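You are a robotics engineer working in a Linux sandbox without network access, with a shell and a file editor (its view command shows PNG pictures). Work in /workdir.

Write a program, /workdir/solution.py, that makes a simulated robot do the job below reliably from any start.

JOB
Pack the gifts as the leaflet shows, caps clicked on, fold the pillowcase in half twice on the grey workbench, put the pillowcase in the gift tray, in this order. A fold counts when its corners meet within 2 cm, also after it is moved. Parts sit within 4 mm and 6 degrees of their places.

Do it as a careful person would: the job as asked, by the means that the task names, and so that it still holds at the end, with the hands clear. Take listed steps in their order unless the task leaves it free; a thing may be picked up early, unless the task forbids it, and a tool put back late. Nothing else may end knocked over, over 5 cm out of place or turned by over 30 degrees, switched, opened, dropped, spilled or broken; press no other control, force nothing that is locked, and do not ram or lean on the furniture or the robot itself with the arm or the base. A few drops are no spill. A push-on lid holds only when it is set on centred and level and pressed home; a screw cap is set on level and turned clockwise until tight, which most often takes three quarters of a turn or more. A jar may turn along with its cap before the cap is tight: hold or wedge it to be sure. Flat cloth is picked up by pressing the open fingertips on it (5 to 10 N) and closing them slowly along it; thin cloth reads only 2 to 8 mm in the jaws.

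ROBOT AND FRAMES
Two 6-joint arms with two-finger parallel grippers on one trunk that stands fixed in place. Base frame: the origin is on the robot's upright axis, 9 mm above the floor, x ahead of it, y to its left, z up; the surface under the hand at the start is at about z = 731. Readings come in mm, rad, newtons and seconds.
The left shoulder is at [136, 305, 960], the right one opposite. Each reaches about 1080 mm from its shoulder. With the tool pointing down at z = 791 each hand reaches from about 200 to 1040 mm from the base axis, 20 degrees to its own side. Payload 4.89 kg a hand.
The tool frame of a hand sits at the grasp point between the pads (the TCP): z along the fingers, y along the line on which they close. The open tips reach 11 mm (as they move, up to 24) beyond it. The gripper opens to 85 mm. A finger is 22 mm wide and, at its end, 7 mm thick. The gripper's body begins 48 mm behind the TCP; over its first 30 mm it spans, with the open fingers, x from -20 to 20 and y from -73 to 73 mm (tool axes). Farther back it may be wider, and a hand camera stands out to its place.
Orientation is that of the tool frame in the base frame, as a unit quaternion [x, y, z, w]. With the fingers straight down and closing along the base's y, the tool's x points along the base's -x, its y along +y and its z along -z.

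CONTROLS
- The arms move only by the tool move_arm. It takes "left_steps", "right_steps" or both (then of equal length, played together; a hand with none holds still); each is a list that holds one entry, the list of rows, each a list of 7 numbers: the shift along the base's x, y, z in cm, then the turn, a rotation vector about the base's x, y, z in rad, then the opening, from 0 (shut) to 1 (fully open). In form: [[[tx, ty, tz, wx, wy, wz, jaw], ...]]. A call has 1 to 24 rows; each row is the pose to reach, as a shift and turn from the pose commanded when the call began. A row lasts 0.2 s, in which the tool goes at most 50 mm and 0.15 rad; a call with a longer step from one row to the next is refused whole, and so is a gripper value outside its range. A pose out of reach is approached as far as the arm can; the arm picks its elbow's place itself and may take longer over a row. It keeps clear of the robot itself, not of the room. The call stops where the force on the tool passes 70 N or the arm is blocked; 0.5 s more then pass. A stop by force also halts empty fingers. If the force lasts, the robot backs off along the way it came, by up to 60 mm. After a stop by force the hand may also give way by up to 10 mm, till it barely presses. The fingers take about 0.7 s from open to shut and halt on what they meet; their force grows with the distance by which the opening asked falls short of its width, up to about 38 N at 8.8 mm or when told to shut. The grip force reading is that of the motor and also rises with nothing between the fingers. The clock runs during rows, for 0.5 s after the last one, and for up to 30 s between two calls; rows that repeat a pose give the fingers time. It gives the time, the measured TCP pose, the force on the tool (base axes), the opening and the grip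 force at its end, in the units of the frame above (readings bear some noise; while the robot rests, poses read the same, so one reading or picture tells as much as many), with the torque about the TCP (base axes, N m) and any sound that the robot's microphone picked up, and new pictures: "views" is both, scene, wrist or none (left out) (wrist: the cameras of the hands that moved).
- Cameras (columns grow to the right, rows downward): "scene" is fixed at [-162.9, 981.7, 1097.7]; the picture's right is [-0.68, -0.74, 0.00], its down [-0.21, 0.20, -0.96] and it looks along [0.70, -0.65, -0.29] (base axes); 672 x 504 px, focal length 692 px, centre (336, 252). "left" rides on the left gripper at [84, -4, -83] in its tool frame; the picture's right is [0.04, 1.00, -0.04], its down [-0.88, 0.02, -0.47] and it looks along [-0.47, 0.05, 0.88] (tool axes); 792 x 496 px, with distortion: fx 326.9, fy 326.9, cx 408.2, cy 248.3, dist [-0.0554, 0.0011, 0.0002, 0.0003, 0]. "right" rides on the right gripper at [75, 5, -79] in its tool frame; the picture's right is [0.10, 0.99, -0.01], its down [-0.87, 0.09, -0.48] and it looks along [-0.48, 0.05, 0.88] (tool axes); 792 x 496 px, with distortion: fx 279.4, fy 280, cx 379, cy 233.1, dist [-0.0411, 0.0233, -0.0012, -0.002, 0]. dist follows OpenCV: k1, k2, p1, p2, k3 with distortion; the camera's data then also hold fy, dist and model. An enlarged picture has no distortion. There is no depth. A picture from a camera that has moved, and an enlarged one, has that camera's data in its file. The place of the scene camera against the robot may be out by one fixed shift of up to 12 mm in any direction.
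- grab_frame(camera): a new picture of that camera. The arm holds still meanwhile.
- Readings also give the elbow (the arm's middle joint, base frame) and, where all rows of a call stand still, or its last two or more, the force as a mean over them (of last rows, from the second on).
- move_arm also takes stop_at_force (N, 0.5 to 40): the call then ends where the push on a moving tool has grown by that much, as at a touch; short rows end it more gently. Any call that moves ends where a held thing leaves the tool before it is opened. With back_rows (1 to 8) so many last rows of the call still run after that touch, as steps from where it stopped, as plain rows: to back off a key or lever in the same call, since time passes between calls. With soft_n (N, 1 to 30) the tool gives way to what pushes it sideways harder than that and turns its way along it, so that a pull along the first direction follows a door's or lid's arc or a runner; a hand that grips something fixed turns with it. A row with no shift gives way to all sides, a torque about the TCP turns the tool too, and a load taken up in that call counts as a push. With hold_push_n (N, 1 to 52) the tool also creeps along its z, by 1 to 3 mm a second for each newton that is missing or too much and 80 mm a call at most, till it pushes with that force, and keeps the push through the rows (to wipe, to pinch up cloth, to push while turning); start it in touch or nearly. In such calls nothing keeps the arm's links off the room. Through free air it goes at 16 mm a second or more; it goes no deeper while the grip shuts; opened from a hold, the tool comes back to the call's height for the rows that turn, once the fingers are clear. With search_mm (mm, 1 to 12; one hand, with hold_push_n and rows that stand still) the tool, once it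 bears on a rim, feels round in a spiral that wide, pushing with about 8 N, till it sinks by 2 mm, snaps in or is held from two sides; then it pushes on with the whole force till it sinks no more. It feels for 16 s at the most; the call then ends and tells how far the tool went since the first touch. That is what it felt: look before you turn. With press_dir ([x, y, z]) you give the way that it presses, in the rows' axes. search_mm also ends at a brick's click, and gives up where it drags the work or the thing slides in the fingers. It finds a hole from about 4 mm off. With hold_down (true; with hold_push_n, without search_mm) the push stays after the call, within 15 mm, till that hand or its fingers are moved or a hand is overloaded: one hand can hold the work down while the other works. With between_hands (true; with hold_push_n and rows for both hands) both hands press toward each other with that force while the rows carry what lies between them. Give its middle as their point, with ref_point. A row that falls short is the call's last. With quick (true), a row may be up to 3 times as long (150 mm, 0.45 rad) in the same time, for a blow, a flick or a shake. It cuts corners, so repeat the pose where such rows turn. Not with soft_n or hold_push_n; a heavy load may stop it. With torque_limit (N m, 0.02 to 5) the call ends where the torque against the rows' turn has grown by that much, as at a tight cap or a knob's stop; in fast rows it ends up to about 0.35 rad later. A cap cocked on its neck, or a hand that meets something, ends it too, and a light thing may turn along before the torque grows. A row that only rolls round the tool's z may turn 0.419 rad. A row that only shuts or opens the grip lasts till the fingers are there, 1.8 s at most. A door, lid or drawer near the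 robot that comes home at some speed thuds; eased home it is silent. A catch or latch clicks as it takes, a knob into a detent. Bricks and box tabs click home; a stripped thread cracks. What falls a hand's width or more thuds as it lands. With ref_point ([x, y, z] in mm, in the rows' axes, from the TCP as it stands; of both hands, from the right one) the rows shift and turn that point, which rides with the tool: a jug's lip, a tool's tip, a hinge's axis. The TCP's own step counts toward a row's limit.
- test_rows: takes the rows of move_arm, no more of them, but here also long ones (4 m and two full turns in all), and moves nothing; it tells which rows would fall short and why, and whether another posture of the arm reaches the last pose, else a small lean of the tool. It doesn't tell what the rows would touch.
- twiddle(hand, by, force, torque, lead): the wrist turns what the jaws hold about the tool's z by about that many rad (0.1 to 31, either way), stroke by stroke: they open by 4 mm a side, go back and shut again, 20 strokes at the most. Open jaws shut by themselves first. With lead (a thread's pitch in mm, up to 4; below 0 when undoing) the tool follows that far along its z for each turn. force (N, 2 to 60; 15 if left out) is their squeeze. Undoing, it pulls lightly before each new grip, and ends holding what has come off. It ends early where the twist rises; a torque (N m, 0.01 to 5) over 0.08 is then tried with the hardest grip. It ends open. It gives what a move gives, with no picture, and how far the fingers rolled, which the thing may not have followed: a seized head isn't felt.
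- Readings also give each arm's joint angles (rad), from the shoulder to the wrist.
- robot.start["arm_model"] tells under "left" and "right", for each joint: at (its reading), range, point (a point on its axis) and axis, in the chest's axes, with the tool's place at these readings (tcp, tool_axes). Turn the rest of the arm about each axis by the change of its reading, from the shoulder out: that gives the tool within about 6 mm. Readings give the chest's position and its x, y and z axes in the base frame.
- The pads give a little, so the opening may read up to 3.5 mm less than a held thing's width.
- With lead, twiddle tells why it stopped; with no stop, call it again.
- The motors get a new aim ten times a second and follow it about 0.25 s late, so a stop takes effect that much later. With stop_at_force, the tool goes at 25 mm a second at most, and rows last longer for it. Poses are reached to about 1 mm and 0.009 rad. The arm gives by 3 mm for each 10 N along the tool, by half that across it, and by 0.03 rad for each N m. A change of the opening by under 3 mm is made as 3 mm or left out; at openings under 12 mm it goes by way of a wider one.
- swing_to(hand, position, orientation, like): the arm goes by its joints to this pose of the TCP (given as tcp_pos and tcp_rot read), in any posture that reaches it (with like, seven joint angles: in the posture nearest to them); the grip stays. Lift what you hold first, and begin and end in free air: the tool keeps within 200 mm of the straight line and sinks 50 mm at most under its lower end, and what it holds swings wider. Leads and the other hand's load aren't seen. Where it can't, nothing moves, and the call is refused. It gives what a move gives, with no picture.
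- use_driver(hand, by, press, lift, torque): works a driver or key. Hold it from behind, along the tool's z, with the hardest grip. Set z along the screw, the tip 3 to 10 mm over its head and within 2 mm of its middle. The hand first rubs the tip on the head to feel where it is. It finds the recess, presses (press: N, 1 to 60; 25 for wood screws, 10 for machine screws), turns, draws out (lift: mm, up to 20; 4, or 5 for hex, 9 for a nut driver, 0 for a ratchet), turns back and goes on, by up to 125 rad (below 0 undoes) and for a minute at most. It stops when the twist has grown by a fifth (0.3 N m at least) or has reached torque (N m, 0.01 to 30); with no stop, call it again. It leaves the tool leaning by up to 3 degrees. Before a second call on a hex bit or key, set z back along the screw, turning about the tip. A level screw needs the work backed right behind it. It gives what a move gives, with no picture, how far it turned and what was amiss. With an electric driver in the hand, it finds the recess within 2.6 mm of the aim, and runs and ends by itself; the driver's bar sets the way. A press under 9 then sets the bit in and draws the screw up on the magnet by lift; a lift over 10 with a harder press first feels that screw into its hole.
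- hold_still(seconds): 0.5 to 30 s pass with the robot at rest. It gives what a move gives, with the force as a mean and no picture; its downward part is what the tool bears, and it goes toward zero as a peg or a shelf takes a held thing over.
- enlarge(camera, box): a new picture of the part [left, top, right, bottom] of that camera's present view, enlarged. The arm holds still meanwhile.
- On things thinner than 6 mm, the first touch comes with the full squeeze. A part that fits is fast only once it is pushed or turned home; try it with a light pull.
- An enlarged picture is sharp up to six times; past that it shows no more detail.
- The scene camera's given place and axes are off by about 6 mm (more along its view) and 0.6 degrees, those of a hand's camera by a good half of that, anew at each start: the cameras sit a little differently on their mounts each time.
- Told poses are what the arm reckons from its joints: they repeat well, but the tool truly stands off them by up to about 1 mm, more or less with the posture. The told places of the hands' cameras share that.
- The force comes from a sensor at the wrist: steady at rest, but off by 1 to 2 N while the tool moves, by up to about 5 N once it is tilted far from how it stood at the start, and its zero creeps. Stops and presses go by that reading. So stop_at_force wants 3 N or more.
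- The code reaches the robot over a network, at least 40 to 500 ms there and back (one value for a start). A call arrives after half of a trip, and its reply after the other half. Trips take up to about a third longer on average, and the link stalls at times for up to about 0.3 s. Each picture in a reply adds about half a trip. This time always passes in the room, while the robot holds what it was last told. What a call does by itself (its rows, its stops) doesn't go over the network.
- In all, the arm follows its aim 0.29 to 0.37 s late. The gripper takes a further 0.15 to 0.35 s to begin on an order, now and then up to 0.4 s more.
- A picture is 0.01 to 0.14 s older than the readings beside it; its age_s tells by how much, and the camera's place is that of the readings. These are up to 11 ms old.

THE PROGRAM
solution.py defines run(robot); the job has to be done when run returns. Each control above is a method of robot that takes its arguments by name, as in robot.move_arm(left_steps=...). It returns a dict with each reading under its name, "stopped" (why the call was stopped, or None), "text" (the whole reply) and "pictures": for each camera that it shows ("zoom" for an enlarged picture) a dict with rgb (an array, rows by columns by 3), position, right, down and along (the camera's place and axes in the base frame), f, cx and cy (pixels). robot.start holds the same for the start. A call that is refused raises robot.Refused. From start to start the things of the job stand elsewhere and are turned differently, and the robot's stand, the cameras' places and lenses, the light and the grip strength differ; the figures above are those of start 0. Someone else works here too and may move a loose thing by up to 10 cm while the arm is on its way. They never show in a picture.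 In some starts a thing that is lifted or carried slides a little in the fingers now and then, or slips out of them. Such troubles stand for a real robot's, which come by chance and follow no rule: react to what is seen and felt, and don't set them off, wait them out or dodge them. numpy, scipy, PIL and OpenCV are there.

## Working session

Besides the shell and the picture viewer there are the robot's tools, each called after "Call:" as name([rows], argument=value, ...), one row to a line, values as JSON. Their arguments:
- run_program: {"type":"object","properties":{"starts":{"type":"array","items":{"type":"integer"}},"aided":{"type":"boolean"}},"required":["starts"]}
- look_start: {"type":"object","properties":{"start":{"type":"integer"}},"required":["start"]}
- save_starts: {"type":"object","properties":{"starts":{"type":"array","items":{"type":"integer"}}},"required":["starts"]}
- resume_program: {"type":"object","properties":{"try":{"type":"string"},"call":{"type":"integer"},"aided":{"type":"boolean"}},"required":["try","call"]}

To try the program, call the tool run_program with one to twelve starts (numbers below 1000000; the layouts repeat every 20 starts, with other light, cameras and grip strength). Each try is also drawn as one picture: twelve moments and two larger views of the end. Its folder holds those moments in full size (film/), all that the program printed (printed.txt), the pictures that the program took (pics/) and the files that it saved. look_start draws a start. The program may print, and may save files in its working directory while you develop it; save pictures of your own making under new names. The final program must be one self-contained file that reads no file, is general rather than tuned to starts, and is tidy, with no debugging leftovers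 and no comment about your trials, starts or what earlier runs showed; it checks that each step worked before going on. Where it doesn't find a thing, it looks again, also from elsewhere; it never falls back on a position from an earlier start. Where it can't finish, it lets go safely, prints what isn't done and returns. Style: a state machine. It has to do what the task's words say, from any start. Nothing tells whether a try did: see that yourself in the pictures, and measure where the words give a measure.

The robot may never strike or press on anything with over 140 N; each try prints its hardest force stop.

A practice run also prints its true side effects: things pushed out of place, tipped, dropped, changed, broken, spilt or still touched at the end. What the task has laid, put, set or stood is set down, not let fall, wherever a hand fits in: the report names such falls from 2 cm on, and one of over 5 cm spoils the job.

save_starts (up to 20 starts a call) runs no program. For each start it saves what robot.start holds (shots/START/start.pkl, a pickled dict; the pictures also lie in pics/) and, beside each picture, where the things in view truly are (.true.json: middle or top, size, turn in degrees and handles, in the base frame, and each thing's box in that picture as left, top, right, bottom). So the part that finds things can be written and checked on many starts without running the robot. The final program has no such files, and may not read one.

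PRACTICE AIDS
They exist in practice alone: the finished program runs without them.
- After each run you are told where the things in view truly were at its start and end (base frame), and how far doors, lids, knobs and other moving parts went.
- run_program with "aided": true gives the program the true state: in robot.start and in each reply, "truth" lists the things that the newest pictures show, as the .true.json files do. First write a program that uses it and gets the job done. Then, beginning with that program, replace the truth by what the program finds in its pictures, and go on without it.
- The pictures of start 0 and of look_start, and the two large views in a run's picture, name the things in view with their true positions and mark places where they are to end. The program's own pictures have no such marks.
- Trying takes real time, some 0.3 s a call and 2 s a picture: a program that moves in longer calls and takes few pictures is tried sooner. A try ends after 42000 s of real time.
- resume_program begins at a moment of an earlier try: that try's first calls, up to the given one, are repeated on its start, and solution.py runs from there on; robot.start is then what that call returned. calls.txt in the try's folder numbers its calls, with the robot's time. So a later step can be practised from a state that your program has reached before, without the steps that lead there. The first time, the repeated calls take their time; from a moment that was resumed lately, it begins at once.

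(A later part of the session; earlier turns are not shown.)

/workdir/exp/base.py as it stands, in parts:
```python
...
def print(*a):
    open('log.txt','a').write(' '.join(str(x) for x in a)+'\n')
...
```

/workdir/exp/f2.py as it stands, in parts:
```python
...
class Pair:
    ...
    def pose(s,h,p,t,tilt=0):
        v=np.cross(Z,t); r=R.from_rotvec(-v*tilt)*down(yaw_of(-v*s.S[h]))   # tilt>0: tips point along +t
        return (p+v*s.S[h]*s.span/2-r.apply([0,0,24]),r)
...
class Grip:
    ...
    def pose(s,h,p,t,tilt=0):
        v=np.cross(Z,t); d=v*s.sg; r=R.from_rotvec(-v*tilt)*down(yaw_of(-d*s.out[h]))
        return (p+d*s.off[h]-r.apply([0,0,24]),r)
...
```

View /workdir/v/a.jpg

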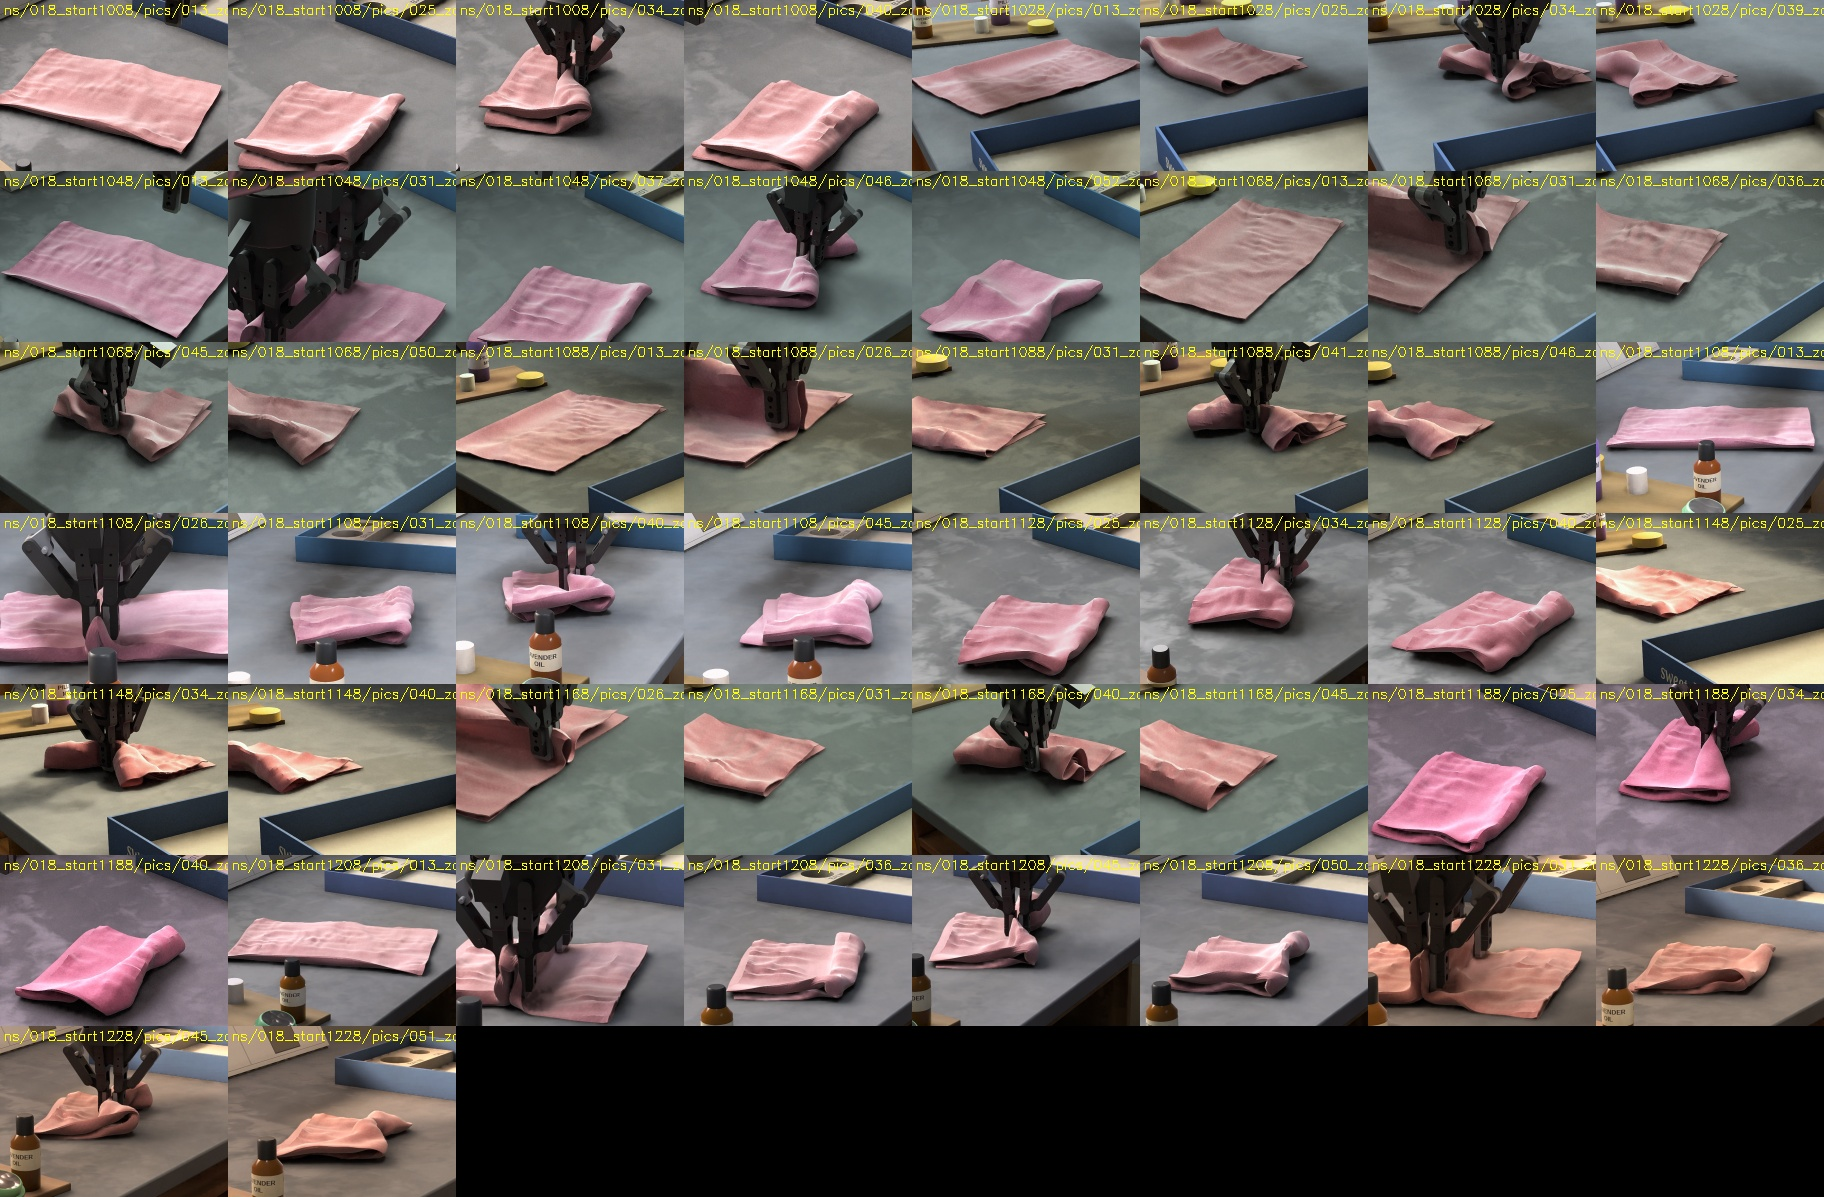

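```bash
mkdir -p /workdir/src /workdir/dev && cd /workdir && cat > src/a_core.py <<'E'
"""Packs a gift tray, folds a pillowcase twice and lays it in the tray.

Lengths are in mm, angles in rad and forces in N; places are in the robot's base frame.
"""
import itertools
from collections import namedtuple

import cv2
import numpy as np
from scipy import ndimage
from scipy.optimize import least_squares
from scipy.spatial.transform import Rotation

HANDS = ("left", "right")
UP = np.array([0.0, 0.0, 1.0])
FULL_OPEN = 85.0
TIP = 24.0                  # how far the shut fingertips reach beyond the TCP
ROW_SHIFT, ROW_TURN, CALL_ROWS = 46.0, 0.14, 24


class Trouble(Exception):
    """A step did not work."""


class Slipped(Trouble):
    """What was held has left the fingers."""


# ---------------------------------------------------------------- geometry

def unit(v):
    return np.asarray(v, float) / np.linalg.norm(v)


def heading(angle):
    """The level unit vector at this angle from the base's x axis."""
    return np.array([np.cos(angle), np.sin(angle), 0.0])


def bearing(v):
    return float(np.arctan2(v[1], v[0]))


def wrap(angle):
    return (angle + np.pi) % (2 * np.pi) - np.pi


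def at_height(point, z):
    return np.array([point[0], point[1], z], float)


def level_distance(a, b):
    return float(np.hypot(a[0] - b[0], a[1] - b[1]))


def pointing_down(yaw, pitch=0.0):
    """Fingers down, the hand camera looking along `yaw`; `pitch` swings the fingertips that way."""
    return Rotation.from_euler("ZY", [yaw, np.pi - pitch])


def tip_reach(opening):
    """How far the fingertips reach beyond the TCP at this opening."""
    link = 57.15
    return TIP - link + np.sqrt(link ** 2 - (opening / 2 - 6) ** 2)


def capsule_gap(first, second):
    """The least distance between two sets of capsules, each (starts, ends, radii)."""
    (a0, a1, ra), (b0, b1, rb) = first, second
    points = (a0[:, None] + np.linspace(0, 1, 12)[:, None] * (a1 - a0)[:, None])[:, :, None]
    along = b1 - b0
    share = np.clip(((points - b0) * along).sum(-1) / np.maximum((along ** 2).sum(-1), 1e-9), 0, 1)
    distance = np.linalg.norm(points - b0 - share[..., None] * along, axis=-1)
    return float((distance.min(1) - ra[:, None] - rb).min())


def capsules(items):
    return tuple(np.array(column, float) for column in zip(*items))


# ---------------------------------------------------------------- arms

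Posture = namedtuple("Posture", "spare roll links")
Step = namedtuple("Step", "pos rot jaw")


class Arm:
    """Elbow-up inverse kinematics, to tell beforehand what can be reached and how near the arms come."""

    def __init__(self, model, chest):
        points, axes = np.array(model["point"]) + chest, np.array(model["axis"])
        normal = axes[1]

        def in_plane(v):
            return np.linalg.norm(v - (v @ normal) * normal)

        self.base = points[0]
        self.offsets = [(points[k] - points[0]) @ normal for k in (1, 3, 5)]
        self.upper, self.fore = in_plane(points[3] - points[1]), in_plane(points[4] - points[3])
        self.wrist = abs((points[6] - points[5]) @ axes[5])
        self.hand = abs((np.array(model["tcp"]) + chest - points[5]) @ axes[6])
        self.roll_limit = model["range"][6][1]

    def posture(self, pos, rot):
        """The posture for a TCP pose, with the reach that it leaves spare; None if there is none."""
        x, y, z = rot.as_matrix().T
        wrist = pos - self.hand * z
        radius = level_distance(wrist, self.base)
        if radius < abs(self.offsets[2]) + 60:
            return None
        swing = bearing(wrist - self.base) - np.arcsin(self.offsets[2] / radius)
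        out, normal = heading(swing), heading(swing + np.pi / 2)
        if abs(z @ normal) > 0.96:
            return None
        last = unit(np.cross(z, normal))
        knuckle = wrist - self.wrist * last
        far, high = (knuckle - self.base) @ out, (knuckle - self.base)[2]
        span = np.hypot(far, high)
        roll = np.arctan2(np.cross(-last, x) @ z, -last @ x)
        spare = min(self.upper + self.fore - span, far - 140, 300 * (self.roll_limit - abs(roll)))
        if spare < 0:
            return None
        rise = np.arctan2(high, far) + np.arccos((span ** 2 + self.upper ** 2 - self.fore ** 2) / (2 * span * self.upper))
        elbow = self.base + self.upper * (np.cos(rise) * out + np.sin(rise) * UP)
        upper, fore, tool = (offset * normal for offset in self.offsets)
        side = unit(tool)
        links = [(self.base + upper, elbow + upper, 62), (elbow + upper + side * 10, elbow + fore, 62),
                 (elbow + fore, knuckle - tool + fore, 45), (knuckle - tool + fore - side * 15, knuckle + side * 15, 45),
                 (knuckle, wrist, 42), (wrist - z * 15, wrist + z * 150, 42),
                 (pos - z * 55 - y * 45, pos - z * 55 + y * 45, 25), (pos - z * 110 + x * 30, pos - z * 90 + x * 88, 25)]
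        return Posture(spare, roll, capsules(links))


def between(start, end, count):
    """`count` even steps from one pose to another, all with the opening of the latter."""
    turn = (end.rot * start.rot.inv()).as_rotvec()
    return [Step(start.pos + (end.pos - start.pos) * s, Rotation.from_rotvec(turn * s) * start.rot, end.jaw)
            for s in np.arange(1, count + 1) / count]


class Rig:
    """The robot's controls, in terms of absolute poses."""

    def __init__(self, robot):
        self.robot = robot
        self.reading = robot.start
        chest = np.array(robot.start["chest position"])
        self.arms = {hand: Arm(robot.start["arm_model"][hand], chest) for hand in HANDS}
        self.aim = {hand: self.measured(hand)._replace(jaw=min(self.opening(hand), FULL_OPEN)) for hand in HANDS}
        self.unsure = set()         # hands whose commanded pose has been moved by a touch

    def measured(self, hand):
        return Step(np.array(self.reading[hand + "_tcp_pos"]), Rotation.from_quat(self.reading[hand + "_tcp_rot"]),
                    self.opening(hand))

    def opening(self, hand):
        return self.reading[hand + "_opening"]

    def force(self, hand):
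        return np.array(self.reading[hand + "_contact_force"])

    def margin(self, poses):
        """The least of the spare reach and of the gap between the arms at these poses."""
        postures = [self.arms[hand].posture(pose[0], pose[1]) for hand, pose in poses.items()]
        if any(posture is None for posture in postures):
            return -100.0
        gaps = [capsule_gap(a.links, b.links) - 5 for a, b in itertools.combinations(postures, 2)]
        return min([posture.spare for posture in postures] + gaps)

    def rows(self, paths, stride):
        """Splits the waypoints of the hands into rows that are played together."""
        rows = {hand: [] for hand in paths}
        last = {hand: self.aim[hand] for hand in paths}
        for goals in zip(*paths.values()):
            goals = dict(zip(paths, goals))
            count = max(max(np.linalg.norm(goal.pos - last[hand].pos) / stride,
                            (goal.rot * last[hand].rot.inv()).magnitude() / ROW_TURN) for hand, goal in goals.items())
            for hand in paths:
                rows[hand] += between(last[hand], goals[hand], max(1, int(np.ceil(count))))
            last = goals
        return rows

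    def play(self, paths, stride=ROW_SHIFT, **options):
        """Moves the hands through their waypoints; tells whether a touch that was asked for ended the move."""
        rows = self.rows(paths, stride)
        feeling = "stop_at_force" in options or "search_mm" in options
        for first in range(0, len(next(iter(rows.values()))), CALL_ROWS):
            part = {hand: steps[first:first + CALL_ROWS] for hand, steps in rows.items()}
            arguments = {hand + "_steps": [[self.row(hand, step) for step in steps]] for hand, steps in part.items()}
            try:
                self.reading = self.robot.move_arm(**arguments, **options)
            except self.robot.Refused as refusal:
                raise Trouble(f"a move was refused ({refusal})") from refusal
            stopped = self.reading["stopped"]
            for hand, steps in part.items():
                self.note_aim(hand, steps[-1], bool(stopped) or "hold_push_n" in options or "soft_n" in options)
            if stopped and "left the tool" in stopped:
                raise Slipped("what was held slipped out of the fingers")
            if stopped and ("blocked" in stopped or not feeling):
                raise Trouble(stopped)
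            if stopped:
                return True
        return False

    def row(self, hand, step):
        start = self.aim[hand]
        return [*((step.pos - start.pos) / 10).tolist(), *(step.rot * start.rot.inv()).as_rotvec().tolist(),
                float(np.clip(step.jaw / FULL_OPEN, 0, 1))]

    def note_aim(self, hand, step, touched):
        """After a touch the commanded pose is only known again once the hand stands free."""
        if touched or hand in self.unsure:
            step = self.measured(hand)._replace(jaw=step.jaw)
            if touched or np.linalg.norm(self.force(hand)) > 3:
                self.unsure.add(hand)
            else:
                self.unsure.discard(hand)
        self.aim[hand] = step

    def move(self, hand, pos=None, rot=None, jaw=None, **options):
        """A straight move of one hand; what is left out stays as it is."""
        goal = Step(*(now if new is None else new for now, new in zip(self.aim[hand], (pos, rot, jaw))))
        return self.play({hand: [goal]}, **options)

    def shift(self, hands, by, jaw=None, **options):
        paths = {hand: [Step(self.aim[hand].pos + by, self.aim[hand].rot, self.aim[hand].jaw if jaw is None else jaw)]
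                 for hand in hands}
        return self.play(paths, **options)

    def sweep(self, hand, start, goal, count=8):
        """Waypoints from one pose to another that turn the way round that the wrist's range allows."""
        def yaw_and_lean(rot):
            z = rot.apply(UP)
            lean = np.cross(-UP, z)
            lean *= np.arccos(np.clip(-z[2], -1, 1)) / max(np.linalg.norm(lean), 1e-9)
            return bearing((Rotation.from_rotvec(-lean) * rot).apply([-1, 0, 0])), lean

        arm = self.arms[hand]
        (yaw, lean), (end_yaw, end_lean) = yaw_and_lean(start.rot), yaw_and_lean(goal.rot)
        turn = wrap(end_yaw - yaw)
        before, after = arm.posture(start.pos, start.rot), arm.posture(goal.pos, goal.rot)
        if before and after:
            needed = before.roll - after.roll + wrap(bearing(goal.pos - arm.base) - bearing(start.pos - arm.base))
            turn = needed + wrap(turn - needed)
        return [Step(start.pos + (goal.pos - start.pos) * s,
                     Rotation.from_rotvec(lean + (end_lean - lean) * s) * pointing_down(yaw + turn * s), goal.jaw)
                for s in np.arange(1, count + 1) / count]

    def travel(self, goals, height, stride=ROW_SHIFT):
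        """Takes the hands to their goals, crossing over at `height` at least."""
        paths = {}
        for hand, goal in goals.items():
            start = self.aim[hand]
            risen = start._replace(pos=at_height(start.pos, max(start.pos[2], height)))
            above = goal._replace(pos=at_height(goal.pos, max(goal.pos[2], height)))
            paths[hand] = [risen, *self.sweep(hand, risen, above, 4), goal]
        self.play(paths, stride)
E
cat > src/d_cloth.py <<'E'


# ---------------------------------------------------------------- cloth handling

Line = namedtuple("Line", "point angle")       # where a pinch lies, and the direction in which its jaws close
Drape = namedtuple("Drape", "hang touch run tilt")


class Pinch:
    """One or two hands side by side on a pleat; `places` gives each hand's offset along the pleat and its camera's side."""

    def __init__(self, places):
        self.places = places
        self.hands = list(places)

    def poses(self, point, angle, jaw=0.0, tilt=0.0):
        """The hands' poses with the shut fingertips on the line; `tilt` leans the wrists along `angle`."""
        along = heading(angle + np.pi / 2)
        poses = {}
        for hand, (offset, camera_side) in self.places.items():
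            rot = Rotation.from_rotvec(along * tilt) * pointing_down(angle - camera_side * np.pi / 2)
            poses[hand] = Step(point + along * offset - rot.apply(UP * TIP), rot, jaw)
        return poses

    def paths(self, frames):
        poses = [self.poses(*frame) for frame in frames]
        return {hand: [pose[hand] for pose in poses] for hand in self.hands}


def hang_frames(start, end, drape):
    """Lifts a pleat till the cloth hangs free and takes it to where the laying begins."""
    top = start.point + UP * drape.hang
    begin = end.point - heading(end.angle) * drape.run + UP * drape.hang
    turn = wrap(end.angle - start.angle)
    return [(top + (begin - top) * s, start.angle + turn * s) for s in np.linspace(0, 1, 5)]


def lay_frames(end, drape, count=16):
    """Lowers hanging cloth on a slant, so that it trails flat behind the pleat."""
    begin = end.point - heading(end.angle) * drape.run + UP * drape.touch
    low = end.point + UP * 13
    return [(begin + (low - begin) * s, end.angle, 0.0, drape.tilt * s) for s in np.linspace(0, 1, count + 1)]


def leave_frames(end, drape, jaw, back, height):
    """Opens the jaws and draws them off the pleat."""
    loose = end.point + UP * 18
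    away = heading(end.angle) * back + UP * 10
    frames = [(loose + away * s, end.angle, jaw, drape.tilt) for s in (0, 0, 0, 1 / 3, 2 / 3, 1)]
    return frames + [(loose + away + UP * 40, end.angle, jaw, drape.tilt), (end.point + UP * height, end.angle, jaw, 0.0)]


EDGE_INSET = 21.0               # from a side edge to the pinches of the first fold
OPEN_INSET, CREASE_INSET = 30.0, 32.0       # the same for the second fold
SPINE_GRIP = 80.0               # from the open edge to where one hand takes the twice folded cloth
LOOK_HEIGHT = 170.0
FoldPlan = namedtuple("FoldPlan", "pinch start end drape")


def plan_frames(plan):
    return (hang_frames(plan.start, plan.end, plan.drape)[::2] + lay_frames(plan.end, plan.drape, 2)[1:]
            + leave_frames(plan.end, plan.drape, 30, 25, LOOK_HEIGHT)[-2:])


def plan_margin(rig, plan, floor):
    """The least margin along a plan; it gives up early once that is under `floor`."""
    least = np.inf
    for frame in reversed(plan_frames(plan)):
        least = min(least, rig.margin(plan.pinch.poses(*frame)))
        if least < floor:
            break
    return least


def second_fold_plan(middle, angle, depth):
    """Halves a strip whose open edge has this middle and direction; the crease lies `depth` to the left."""
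    pinch = Pinch({"right": (-OPEN_INSET, 1), "left": (CREASE_INSET - depth, -1)})
    return FoldPlan(pinch, Line(middle, angle), Line(middle + heading(angle) * 60, angle), Drape(150, 150, 210, 0.5))


def spine_pinch():
    return Pinch({"right": (-SPINE_GRIP, 1)})


def first_fold_plan(rig, centre, angle, length, width):
    """Chooses how far to turn and shift the cloth while it hangs, so that both arms can work on both folds."""
    ahead, left = heading(angle), heading(angle + np.pi / 2)
    depth, span = length / 2, width / 2 - EDGE_INSET
    best, best_score = None, -np.inf
    for way, turn, back, aside, tilt in itertools.product((-1, 1), np.radians([66, 58, 74, 50, 82, 42]), (20, 0, 35),
                                                          (-30, 0, -60, -90, 25), (0.5, 0.35)):
        end_angle = angle + np.pi / 2 + way * (turn - np.pi / 2)
        crease, side = heading(end_angle), heading(end_angle + np.pi / 2)
        middle = centre - ahead * back + left * aside
        corners = np.array([middle - centre + crease * depth * i + side * width * j for i in (-.5, .5) for j in (-.5, .5)])
        overhang = max(-(corners @ ahead).min() - length / 2 - 5, (corners @ left).max() - width / 2,
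                       -(corners @ left).min() - width / 2 - 70, 0)
        cost = overhang + (0.5 - tilt) * 60
        pinch = Pinch({"left": (way * span, way), "right": (-way * span, -way)})
        plan = FoldPlan(pinch, Line(centre, angle + (1 - way) * np.pi / 2), Line(middle + crease * depth / 2, end_angle),
                        Drape(depth + 4, depth + 4, depth * 1.25, tilt))
        second = second_fold_plan(middle - crease * depth / 2, end_angle + np.pi / 2, depth)
        third = FoldPlan(spine_pinch(), second.end, second.end, Drape(190, 125, 150, 0.5))
        margin = 45.0
        for stage in (plan, second, third):
            if margin - cost > best_score:
                margin = min(margin, plan_margin(rig, stage, best_score + cost))
        if margin - cost > best_score:
            best, best_score, best_margin = plan, margin - cost, margin
    return best, best_margin
E
cat > dev/plan_test.py <<'E'
import pickle,json,time,sys
src=open('/workdir/src/a_core.py').read()+open('/workdir/src/d_cloth.py').read()
exec(src)
class Rb: pass
def load(s):
    r=Rb(); r.start=pickle.load(open(f'/workdir/shots/{s}/start.pkl','rb')); T={}
    for c in ('scene','left','right'):
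        t=json.load(open(f'/workdir/shots/{s}/pics/000_{c}.true.json')); t=t if isinstance(t,list) else t['things']
        for x in t: T[x['name']+('_top' if 'top' in x else '')]=x
    return r,T
if __name__=='__main__':
  for s in range(20):
    r,T=load(s); rig=Rig(r); C=np.array(T['pillowcase']['own_corners']); c=C.mean(0); c[2]=T['grey workbench_top']['top'][2]
    a=bearing(C[2]+C[3]-C[0]-C[1]); t0=time.time()
    p,m=first_fold_plan(rig,c,a,403,302)
    mid=p.end.point-heading(p.end.angle)*403/4-c
    print(s,c.round(),round(np.degrees(a)),'margin',round(m),'turn',round(np.degrees(wrap(p.end.angle-p.start.angle))),'shift',round(mid@heading(a)),round(mid@heading(a+np.pi/2)),'tilt',p.drape.tilt,'%.1fs'%(time.time()-t0))
E
python3 dev/plan_test.py
```

```text
0 [683. 194. 731.] 12 margin -100 turn -66 shift -20 -30 tilt 0.5 0.7s
1 [634. -62. 731.] -1 margin 35 turn 82 shift -35 -30 tilt 0.35 0.4s
2 [514. -59. 739.] -8 margin 45 turn 66 shift -20 -30 tilt 0.5 0.1s
3 [554.  -9. 736.] -1 margin 45 turn -74 shift -20 0 tilt 0.5 0.0s
4 [572.  46. 738.] 0 margin 45 turn -66 shift -20 -30 tilt 0.5 0.0s
5 [639.  -6. 748.] -9 margin 38 turn 82 shift -35 -90 tilt 0.35 0.3s
6 [596. -90. 731.] -12 margin 45 turn 82 shift -35 -30 tilt 0.5 0.4s
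7 [692. -95. 743.] -10 margin -100 turn -66 shift -20 -30 tilt 0.5 0.5s
8 [607. 134. 750.] 2 margin 45 turn -66 shift -20 -60 tilt 0.5 0.0s
9 [ 686. -136.  744.] -16 margin -100 turn -66 shift -20 -30 tilt 0.5 0.6s
10 [606. -22. 740.] -9 margin 44 turn 82 shift -35 -90 tilt 0.5 0.3s
11 [680. 135. 731.] 12 margin -100 turn -66 shift -20 -30 tilt 0.5 0.6s
12 [ 598. -163.  740.] -15 margin 34 turn 82 shift -35 25 tilt 0.5 0.8s
13 [610. 150. 733.] 13 margin 45 turn -82 shift -35 -60 tilt 0.5 0.2s
14 [686. 163. 750.] 12 margin -100 turn -66 shift -20 -30 tilt 0.5 0.6s
15 [623.  51. 731.] -7 margin 43 turn -66 shift -35 0 tilt 0.5 0.1s
16 [603.  -7. 749.] -11 margin 45 turn 82 shift -20 -90 tilt 0.35 0.2s
17 [598.  82. 735.] 7 margin 45 turn -66 shift -20 -30 tilt 0.5 0.0s
18 [540.  16. 737.] 0 margin 45 turn -66 shift -20 -30 tilt 0.5 0.0s
19 [572.  70. 730.] 4 margin 45 turn -66 shift -20 -30 tilt 0.5 0.0s
```

```bash
cd /workdir && ls -la . src dev exp && cat src/a_core.py
```

```text
.:
total 64
drwxr-xr-x 10 agent agent  4096 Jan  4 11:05 .
drwxr-xr-x 22 root  root   4096 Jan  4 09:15 ..
drwxr-xr-x  2 agent agent  4096 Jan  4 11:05 dev
drwxr-xr-x  2 agent agent  4096 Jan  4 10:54 exp
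-rwxr-xr-x  1 agent agent   361 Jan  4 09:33 last.sh
-rw-r--r--  1 agent agent   763 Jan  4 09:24 mont.py
drwxr-xr-x  2 agent agent  4096 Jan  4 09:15 pics
drwxr-xr-x 97 agent agent  4096 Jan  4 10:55 runs
drwxr-xr-x 34 agent agent  4096 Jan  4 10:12 shots
-rw-r--r--  1 agent agent 14199 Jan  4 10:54 solution.py
drwxr-xr-x  2 agent agent  4096 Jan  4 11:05 src
drwxr-xr-x  3 agent agent  4096 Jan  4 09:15 start0
drwxr-xr-x  2 agent agent  4096 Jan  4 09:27 v

dev:
total 12
drwxr-xr-x  2 agent agent 4096 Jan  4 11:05 .
drwxr-xr-x 10 agent agent 4096 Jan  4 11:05 ..
-rw-r--r--  1 agent agent 1003 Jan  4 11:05 plan_test.py

exp:
total 88
drwxr-xr-x  2 agent agent 4096 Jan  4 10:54 .
drwxr-xr-x 10 agent agent 4096 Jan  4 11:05 ..
-rw-r--r--  1 agent agent 4707 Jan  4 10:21 base.py
-rw-r--r--  1 agent agent 1543 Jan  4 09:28 c1.py
-rw-r--r--  1 agent agent 1015 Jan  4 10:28 c10.py
-rw-r--r--  1 agent agent 1188 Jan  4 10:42 c11.py
-rw-r--r--  1 agent agent  870 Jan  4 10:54 c12.py
-rw-r--r--  1 agent agent 1831 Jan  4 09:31 c2.py
-rw-r--r--  1 agent agent 1877 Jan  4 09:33 c3.py
-rw-r--r--  1 agent agent 2227 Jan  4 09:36 c4.py
-rw-r--r--  1 agent agent 2956 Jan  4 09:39 c5.py
-rw-r--r--  1 agent agent  874 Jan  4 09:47 c6.py
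-rw-r--r--  1 agent agent 2086 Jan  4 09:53 c7.py
-rw-r--r--  1 agent agent  823 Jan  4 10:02 c8.py
-rw-r--r--  1 agent agent 2375 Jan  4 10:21 c9.py
-rw-r--r--  1 agent agent 3933 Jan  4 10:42 f2.py
-rw-r--r--  1 agent agent 1730 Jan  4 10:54 f3.py
-rw-r--r--  1 agent agent 2583 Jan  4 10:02 hf.py
-rw-r--r--  1 agent agent  376 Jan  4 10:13 key.py
-rw-r--r--  1 agent agent 2300 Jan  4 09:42 kin.py
-rw-r--r--  1 agent agent 1922 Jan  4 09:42 t1.py

src:
total 28
drwxr-xr-x  2 agent agent  4096 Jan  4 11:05 .
drwxr-xr-x 10 agent agent  4096 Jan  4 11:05 ..
-rw-r--r--  1 agent agent 11372 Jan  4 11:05 a_core.py
-rw-r--r--  1 agent agent  5407 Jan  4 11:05 d_cloth.py
"""Packs a gift tray, folds a pillowcase twice and lays it in the tray.

Lengths are in mm, angles in rad and forces in N; places are in the robot's base frame.
"""
import itertools
from collections import namedtuple

import cv2
import numpy as np
from scipy import ndimage
from scipy.optimize import least_squares
from scipy.spatial.transform import Rotation

HANDS = ("left", "right")
UP = np.array([0.0, 0.0, 1.0])
FULL_OPEN = 85.0
TIP = 24.0                  # how far the shut fingertips reach beyond the TCP
ROW_SHIFT, ROW_TURN, CALL_ROWS = 46.0, 0.14, 24


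class Trouble(Exception):
    """A step did not work."""


class Slipped(Trouble):
    """What was held has left the fingers."""


# ---------------------------------------------------------------- geometry

def unit(v):
    return np.asarray(v, float) / np.linalg.norm(v)


def heading(angle):
    """The level unit vector at this angle from the base's x axis."""
    return np.array([np.cos(angle), np.sin(angle), 0.0])


def bearing(v):
    return float(np.arctan2(v[1], v[0]))


def wrap(angle):
    return (angle + np.pi) % (2 * np.pi) - np.pi


def at_height(point, z):
    return np.array([point[0], point[1], z], float)


def level_distance(a, b):
    return float(np.hypot(a[0] - b[0], a[1] - b[1]))


def pointing_down(yaw, pitch=0.0):
    """Fingers down, the hand camera looking along `yaw`; `pitch` swings the fingertips that way."""
    return Rotation.from_euler("ZY", [yaw, np.pi - pitch])


def tip_reach(opening):
    """How far the fingertips reach beyond the TCP at this opening."""
    link = 57.15
    return TIP - link + np.sqrt(link ** 2 - (opening / 2 - 6) ** 2)


def capsule_gap(first, second):
    """The least distance between two sets of capsules, each (starts, ends, radii)."""
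    (a0, a1, ra), (b0, b1, rb) = first, second
    points = (a0[:, None] + np.linspace(0, 1, 12)[:, None] * (a1 - a0)[:, None])[:, :, None]
    along = b1 - b0
    share = np.clip(((points - b0) * along).sum(-1) / np.maximum((along ** 2).sum(-1), 1e-9), 0, 1)
    distance = np.linalg.norm(points - b0 - share[..., None] * along, axis=-1)
    return float((distance.min(1) - ra[:, None] - rb).min())


def capsules(items):
    return tuple(np.array(column, float) for column in zip(*items))


# ---------------------------------------------------------------- arms

Posture = namedtuple("Posture", "spare roll links")
Step = namedtuple("Step", "pos rot jaw")


class Arm:
    """Elbow-up inverse kinematics, to tell beforehand what can be reached and how near the arms come."""

    def __init__(self, model, chest):
        points, axes = np.array(model["point"]) + chest, np.array(model["axis"])
        normal = axes[1]

        def in_plane(v):
            return np.linalg.norm(v - (v @ normal) * normal)

        self.base = points[0]
        self.offsets = [(points[k] - points[0]) @ normal for k in (1, 3, 5)]
        self.upper, self.fore = in_plane(points[3] - points[1]), in_plane(points[4] - points[3])
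        self.wrist = abs((points[6] - points[5]) @ axes[5])
        self.hand = abs((np.array(model["tcp"]) + chest - points[5]) @ axes[6])
        self.roll_limit = model["range"][6][1]

    def posture(self, pos, rot):
        """The posture for a TCP pose, with the reach that it leaves spare; None if there is none."""
        x, y, z = rot.as_matrix().T
        wrist = pos - self.hand * z
        radius = level_distance(wrist, self.base)
        if radius < abs(self.offsets[2]) + 60:
            return None
        swing = bearing(wrist - self.base) - np.arcsin(self.offsets[2] / radius)
        out, normal = heading(swing), heading(swing + np.pi / 2)
        if abs(z @ normal) > 0.96:
            return None
        last = unit(np.cross(z, normal))
        knuckle = wrist - self.wrist * last
        far, high = (knuckle - self.base) @ out, (knuckle - self.base)[2]
        span = np.hypot(far, high)
        roll = np.arctan2(np.cross(-last, x) @ z, -last @ x)
        spare = min(self.upper + self.fore - span, far - 140, 300 * (self.roll_limit - abs(roll)))
        if spare < 0:
            return None
        rise = np.arctan2(high, far) + np.arccos((span ** 2 + self.upper ** 2 - self.fore ** 2) / (2 * span * self.upper))
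        elbow = self.base + self.upper * (np.cos(rise) * out + np.sin(rise) * UP)
        upper, fore, tool = (offset * normal for offset in self.offsets)
        side = unit(tool)
        links = [(self.base + upper, elbow + upper, 62), (elbow + upper + side * 10, elbow + fore, 62),
                 (elbow + fore, knuckle - tool + fore, 45), (knuckle - tool + fore - side * 15, knuckle + side * 15, 45),
                 (knuckle, wrist, 42), (wrist - z * 15, wrist + z * 150, 42),
                 (pos - z * 55 - y * 45, pos - z * 55 + y * 45, 25), (pos - z * 110 + x * 30, pos - z * 90 + x * 88, 25)]
        return Posture(spare, roll, capsules(links))


def between(start, end, count):
    """`count` even steps from one pose to another, all with the opening of the latter."""
    turn = (end.rot * start.rot.inv()).as_rotvec()
    return [Step(start.pos + (end.pos - start.pos) * s, Rotation.from_rotvec(turn * s) * start.rot, end.jaw)
            for s in np.arange(1, count + 1) / count]


class Rig:
    """The robot's controls, in terms of absolute poses."""

    def __init__(self, robot):
        self.robot = robot
        self.reading = robot.start
        chest = np.array(robot.start["chest position"])
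        self.arms = {hand: Arm(robot.start["arm_model"][hand], chest) for hand in HANDS}
        self.aim = {hand: self.measured(hand)._replace(jaw=min(self.opening(hand), FULL_OPEN)) for hand in HANDS}
        self.unsure = set()         # hands whose commanded pose has been moved by a touch

    def measured(self, hand):
        return Step(np.array(self.reading[hand + "_tcp_pos"]), Rotation.from_quat(self.reading[hand + "_tcp_rot"]),
                    self.opening(hand))

    def opening(self, hand):
        return self.reading[hand + "_opening"]

    def force(self, hand):
        return np.array(self.reading[hand + "_contact_force"])

    def margin(self, poses):
        """The least of the spare reach and of the gap between the arms at these poses."""
        postures = [self.arms[hand].posture(pose[0], pose[1]) for hand, pose in poses.items()]
        if any(posture is None for posture in postures):
            return -100.0
        gaps = [capsule_gap(a.links, b.links) - 5 for a, b in itertools.combinations(postures, 2)]
        return min([posture.spare for posture in postures] + gaps)

    def rows(self, paths, stride):
        """Splits the waypoints of the hands into rows that are played together."""
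        rows = {hand: [] for hand in paths}
        last = {hand: self.aim[hand] for hand in paths}
        for goals in zip(*paths.values()):
            goals = dict(zip(paths, goals))
            count = max(max(np.linalg.norm(goal.pos - last[hand].pos) / stride,
                            (goal.rot * last[hand].rot.inv()).magnitude() / ROW_TURN) for hand, goal in goals.items())
            for hand in paths:
                rows[hand] += between(last[hand], goals[hand], max(1, int(np.ceil(count))))
            last = goals
        return rows

    def play(self, paths, stride=ROW_SHIFT, **options):
        """Moves the hands through their waypoints; tells whether a touch that was asked for ended the move."""
        rows = self.rows(paths, stride)
        feeling = "stop_at_force" in options or "search_mm" in options
        for first in range(0, len(next(iter(rows.values()))), CALL_ROWS):
            part = {hand: steps[first:first + CALL_ROWS] for hand, steps in rows.items()}
            arguments = {hand + "_steps": [[self.row(hand, step) for step in steps]] for hand, steps in part.items()}
            try:
                self.reading = self.robot.move_arm(**arguments, **options)
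            except self.robot.Refused as refusal:
                raise Trouble(f"a move was refused ({refusal})") from refusal
            stopped = self.reading["stopped"]
            for hand, steps in part.items():
                self.note_aim(hand, steps[-1], bool(stopped) or "hold_push_n" in options or "soft_n" in options)
            if stopped and "left the tool" in stopped:
                raise Slipped("what was held slipped out of the fingers")
            if stopped and ("blocked" in stopped or not feeling):
                raise Trouble(stopped)
            if stopped:
                return True
        return False

    def row(self, hand, step):
        start = self.aim[hand]
        return [*((step.pos - start.pos) / 10).tolist(), *(step.rot * start.rot.inv()).as_rotvec().tolist(),
                float(np.clip(step.jaw / FULL_OPEN, 0, 1))]

    def note_aim(self, hand, step, touched):
        """After a touch the commanded pose is only known again once the hand stands free."""
        if touched or hand in self.unsure:
            step = self.measured(hand)._replace(jaw=step.jaw)
            if touched or np.linalg.norm(self.force(hand)) > 3:
                self.unsure.add(hand)
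            else:
                self.unsure.discard(hand)
        self.aim[hand] = step

    def move(self, hand, pos=None, rot=None, jaw=None, **options):
        """A straight move of one hand; what is left out stays as it is."""
        goal = Step(*(now if new is None else new for now, new in zip(self.aim[hand], (pos, rot, jaw))))
        return self.play({hand: [goal]}, **options)

    def shift(self, hands, by, jaw=None, **options):
        paths = {hand: [Step(self.aim[hand].pos + by, self.aim[hand].rot, self.aim[hand].jaw if jaw is None else jaw)]
                 for hand in hands}
        return self.play(paths, **options)

    def sweep(self, hand, start, goal, count=8):
        """Waypoints from one pose to another that turn the way round that the wrist's range allows."""
        def yaw_and_lean(rot):
            z = rot.apply(UP)
            lean = np.cross(-UP, z)
            lean *= np.arccos(np.clip(-z[2], -1, 1)) / max(np.linalg.norm(lean), 1e-9)
            return bearing((Rotation.from_rotvec(-lean) * rot).apply([-1, 0, 0])), lean

        arm = self.arms[hand]
        (yaw, lean), (end_yaw, end_lean) = yaw_and_lean(start.rot), yaw_and_lean(goal.rot)
        turn = wrap(end_yaw - yaw)
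        before, after = arm.posture(start.pos, start.rot), arm.posture(goal.pos, goal.rot)
        if before and after:
            needed = before.roll - after.roll + wrap(bearing(goal.pos - arm.base) - bearing(start.pos - arm.base))
            turn = needed + wrap(turn - needed)
        return [Step(start.pos + (goal.pos - start.pos) * s,
                     Rotation.from_rotvec(lean + (end_lean - lean) * s) * pointing_down(yaw + turn * s), goal.jaw)
                for s in np.arange(1, count + 1) / count]

    def travel(self, goals, height, stride=ROW_SHIFT):
        """Takes the hands to their goals, crossing over at `height` at least."""
        paths = {}
        for hand, goal in goals.items():
            start = self.aim[hand]
            risen = start._replace(pos=at_height(start.pos, max(start.pos[2], height)))
            above = goal._replace(pos=at_height(goal.pos, max(goal.pos[2], height)))
            paths[hand] = [risen, *self.sweep(hand, risen, above, 4), goal]
        self.play(paths, stride)
```

```bash
cd /workdir && cat src/d_cloth.py dev/plan_test.py
```

```text
# ---------------------------------------------------------------- cloth handling

Line = namedtuple("Line", "point angle")       # where a pinch lies, and the direction in which its jaws close
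Drape = namedtuple("Drape", "hang touch run tilt")


class Pinch:
    """One or two hands side by side on a pleat; `places` gives each hand's offset along the pleat and its camera's side."""

    def __init__(self, places):
        self.places = places
        self.hands = list(places)

    def poses(self, point, angle, jaw=0.0, tilt=0.0):
        """The hands' poses with the shut fingertips on the line; `tilt` leans the wrists along `angle`."""
        along = heading(angle + np.pi / 2)
        poses = {}
        for hand, (offset, camera_side) in self.places.items():
            rot = Rotation.from_rotvec(along * tilt) * pointing_down(angle - camera_side * np.pi / 2)
            poses[hand] = Step(point + along * offset - rot.apply(UP * TIP), rot, jaw)
        return poses

    def paths(self, frames):
        poses = [self.poses(*frame) for frame in frames]
        return {hand: [pose[hand] for pose in poses] for hand in self.hands}


def hang_frames(start, end, drape):
    """Lifts a pleat till the cloth hangs free and takes it to where the laying begins."""
    top = start.point + UP * drape.hang
    begin = end.point - heading(end.angle) * drape.run + UP * drape.hang
    turn = wrap(end.angle - start.angle)
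    return [(top + (begin - top) * s, start.angle + turn * s) for s in np.linspace(0, 1, 5)]


def lay_frames(end, drape, count=16):
    """Lowers hanging cloth on a slant, so that it trails flat behind the pleat."""
    begin = end.point - heading(end.angle) * drape.run + UP * drape.touch
    low = end.point + UP * 13
    return [(begin + (low - begin) * s, end.angle, 0.0, drape.tilt * s) for s in np.linspace(0, 1, count + 1)]


def leave_frames(end, drape, jaw, back, height):
    """Opens the jaws and draws them off the pleat."""
    loose = end.point + UP * 18
    away = heading(end.angle) * back + UP * 10
    frames = [(loose + away * s, end.angle, jaw, drape.tilt) for s in (0, 0, 0, 1 / 3, 2 / 3, 1)]
    return frames + [(loose + away + UP * 40, end.angle, jaw, drape.tilt), (end.point + UP * height, end.angle, jaw, 0.0)]


EDGE_INSET = 21.0               # from a side edge to the pinches of the first fold
OPEN_INSET, CREASE_INSET = 30.0, 32.0       # the same for the second fold
SPINE_GRIP = 80.0               # from the open edge to where one hand takes the twice folded cloth
LOOK_HEIGHT = 170.0
FoldPlan = namedtuple("FoldPlan", "pinch start end drape")


def plan_frames(plan):
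    return (hang_frames(plan.start, plan.end, plan.drape)[::2] + lay_frames(plan.end, plan.drape, 2)[1:]
            + leave_frames(plan.end, plan.drape, 30, 25, LOOK_HEIGHT)[-2:])


def plan_margin(rig, plan, floor):
    """The least margin along a plan; it gives up early once that is under `floor`."""
    least = np.inf
    for frame in reversed(plan_frames(plan)):
        least = min(least, rig.margin(plan.pinch.poses(*frame)))
        if least < floor:
            break
    return least


def second_fold_plan(middle, angle, depth):
    """Halves a strip whose open edge has this middle and direction; the crease lies `depth` to the left."""
    pinch = Pinch({"right": (-OPEN_INSET, 1), "left": (CREASE_INSET - depth, -1)})
    return FoldPlan(pinch, Line(middle, angle), Line(middle + heading(angle) * 60, angle), Drape(150, 150, 210, 0.5))


def spine_pinch():
    return Pinch({"right": (-SPINE_GRIP, 1)})


def first_fold_plan(rig, centre, angle, length, width):
    """Chooses how far to turn and shift the cloth while it hangs, so that both arms can work on both folds."""
    ahead, left = heading(angle), heading(angle + np.pi / 2)
    depth, span = length / 2, width / 2 - EDGE_INSET
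    best, best_score = None, -np.inf
    for way, turn, back, aside, tilt in itertools.product((-1, 1), np.radians([66, 58, 74, 50, 82, 42]), (20, 0, 35),
                                                          (-30, 0, -60, -90, 25), (0.5, 0.35)):
        end_angle = angle + np.pi / 2 + way * (turn - np.pi / 2)
        crease, side = heading(end_angle), heading(end_angle + np.pi / 2)
        middle = centre - ahead * back + left * aside
        corners = np.array([middle - centre + crease * depth * i + side * width * j for i in (-.5, .5) for j in (-.5, .5)])
        overhang = max(-(corners @ ahead).min() - length / 2 - 5, (corners @ left).max() - width / 2,
                       -(corners @ left).min() - width / 2 - 70, 0)
        cost = overhang + (0.5 - tilt) * 60
        pinch = Pinch({"left": (way * span, way), "right": (-way * span, -way)})
        plan = FoldPlan(pinch, Line(centre, angle + (1 - way) * np.pi / 2), Line(middle + crease * depth / 2, end_angle),
                        Drape(depth + 4, depth + 4, depth * 1.25, tilt))
        second = second_fold_plan(middle - crease * depth / 2, end_angle + np.pi / 2, depth)
        third = FoldPlan(spine_pinch(), second.end, second.end, Drape(190, 125, 150, 0.5))
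        margin = 45.0
        for stage in (plan, second, third):
            if margin - cost > best_score:
                margin = min(margin, plan_margin(rig, stage, best_score + cost))
        if margin - cost > best_score:
            best, best_score, best_margin = plan, margin - cost, margin
    return best, best_margin
import pickle,json,time,sys
src=open('/workdir/src/a_core.py').read()+open('/workdir/src/d_cloth.py').read()
exec(src)
class Rb: pass
def load(s):
    r=Rb(); r.start=pickle.load(open(f'/workdir/shots/{s}/start.pkl','rb')); T={}
    for c in ('scene','left','right'):
        t=json.load(open(f'/workdir/shots/{s}/pics/000_{c}.true.json')); t=t if isinstance(t,list) else t['things']
        for x in t: T[x['name']+('_top' if 'top' in x else '')]=x
    return r,T
if __name__=='__main__':
  for s in range(20):
    r,T=load(s); rig=Rig(r); C=np.array(T['pillowcase']['own_corners']); c=C.mean(0); c[2]=T['grey workbench_top']['top'][2]
    a=bearing(C[2]+C[3]-C[0]-C[1]); t0=time.time()
    p,m=first_fold_plan(rig,c,a,403,302)
    mid=p.end.point-heading(p.end.angle)*403/4-c
    print(s,c.round(),round(np.degrees(a)),'margin',round(m),'turn',round(np.degrees(wrap(p.end.angle-p.start.angle))),'shift',round(mid@heading(a)),round(mid@heading(a+np.pi/2)),'tilt',p.drape.tilt,'%.1fs'%(time.time()-t0))
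```

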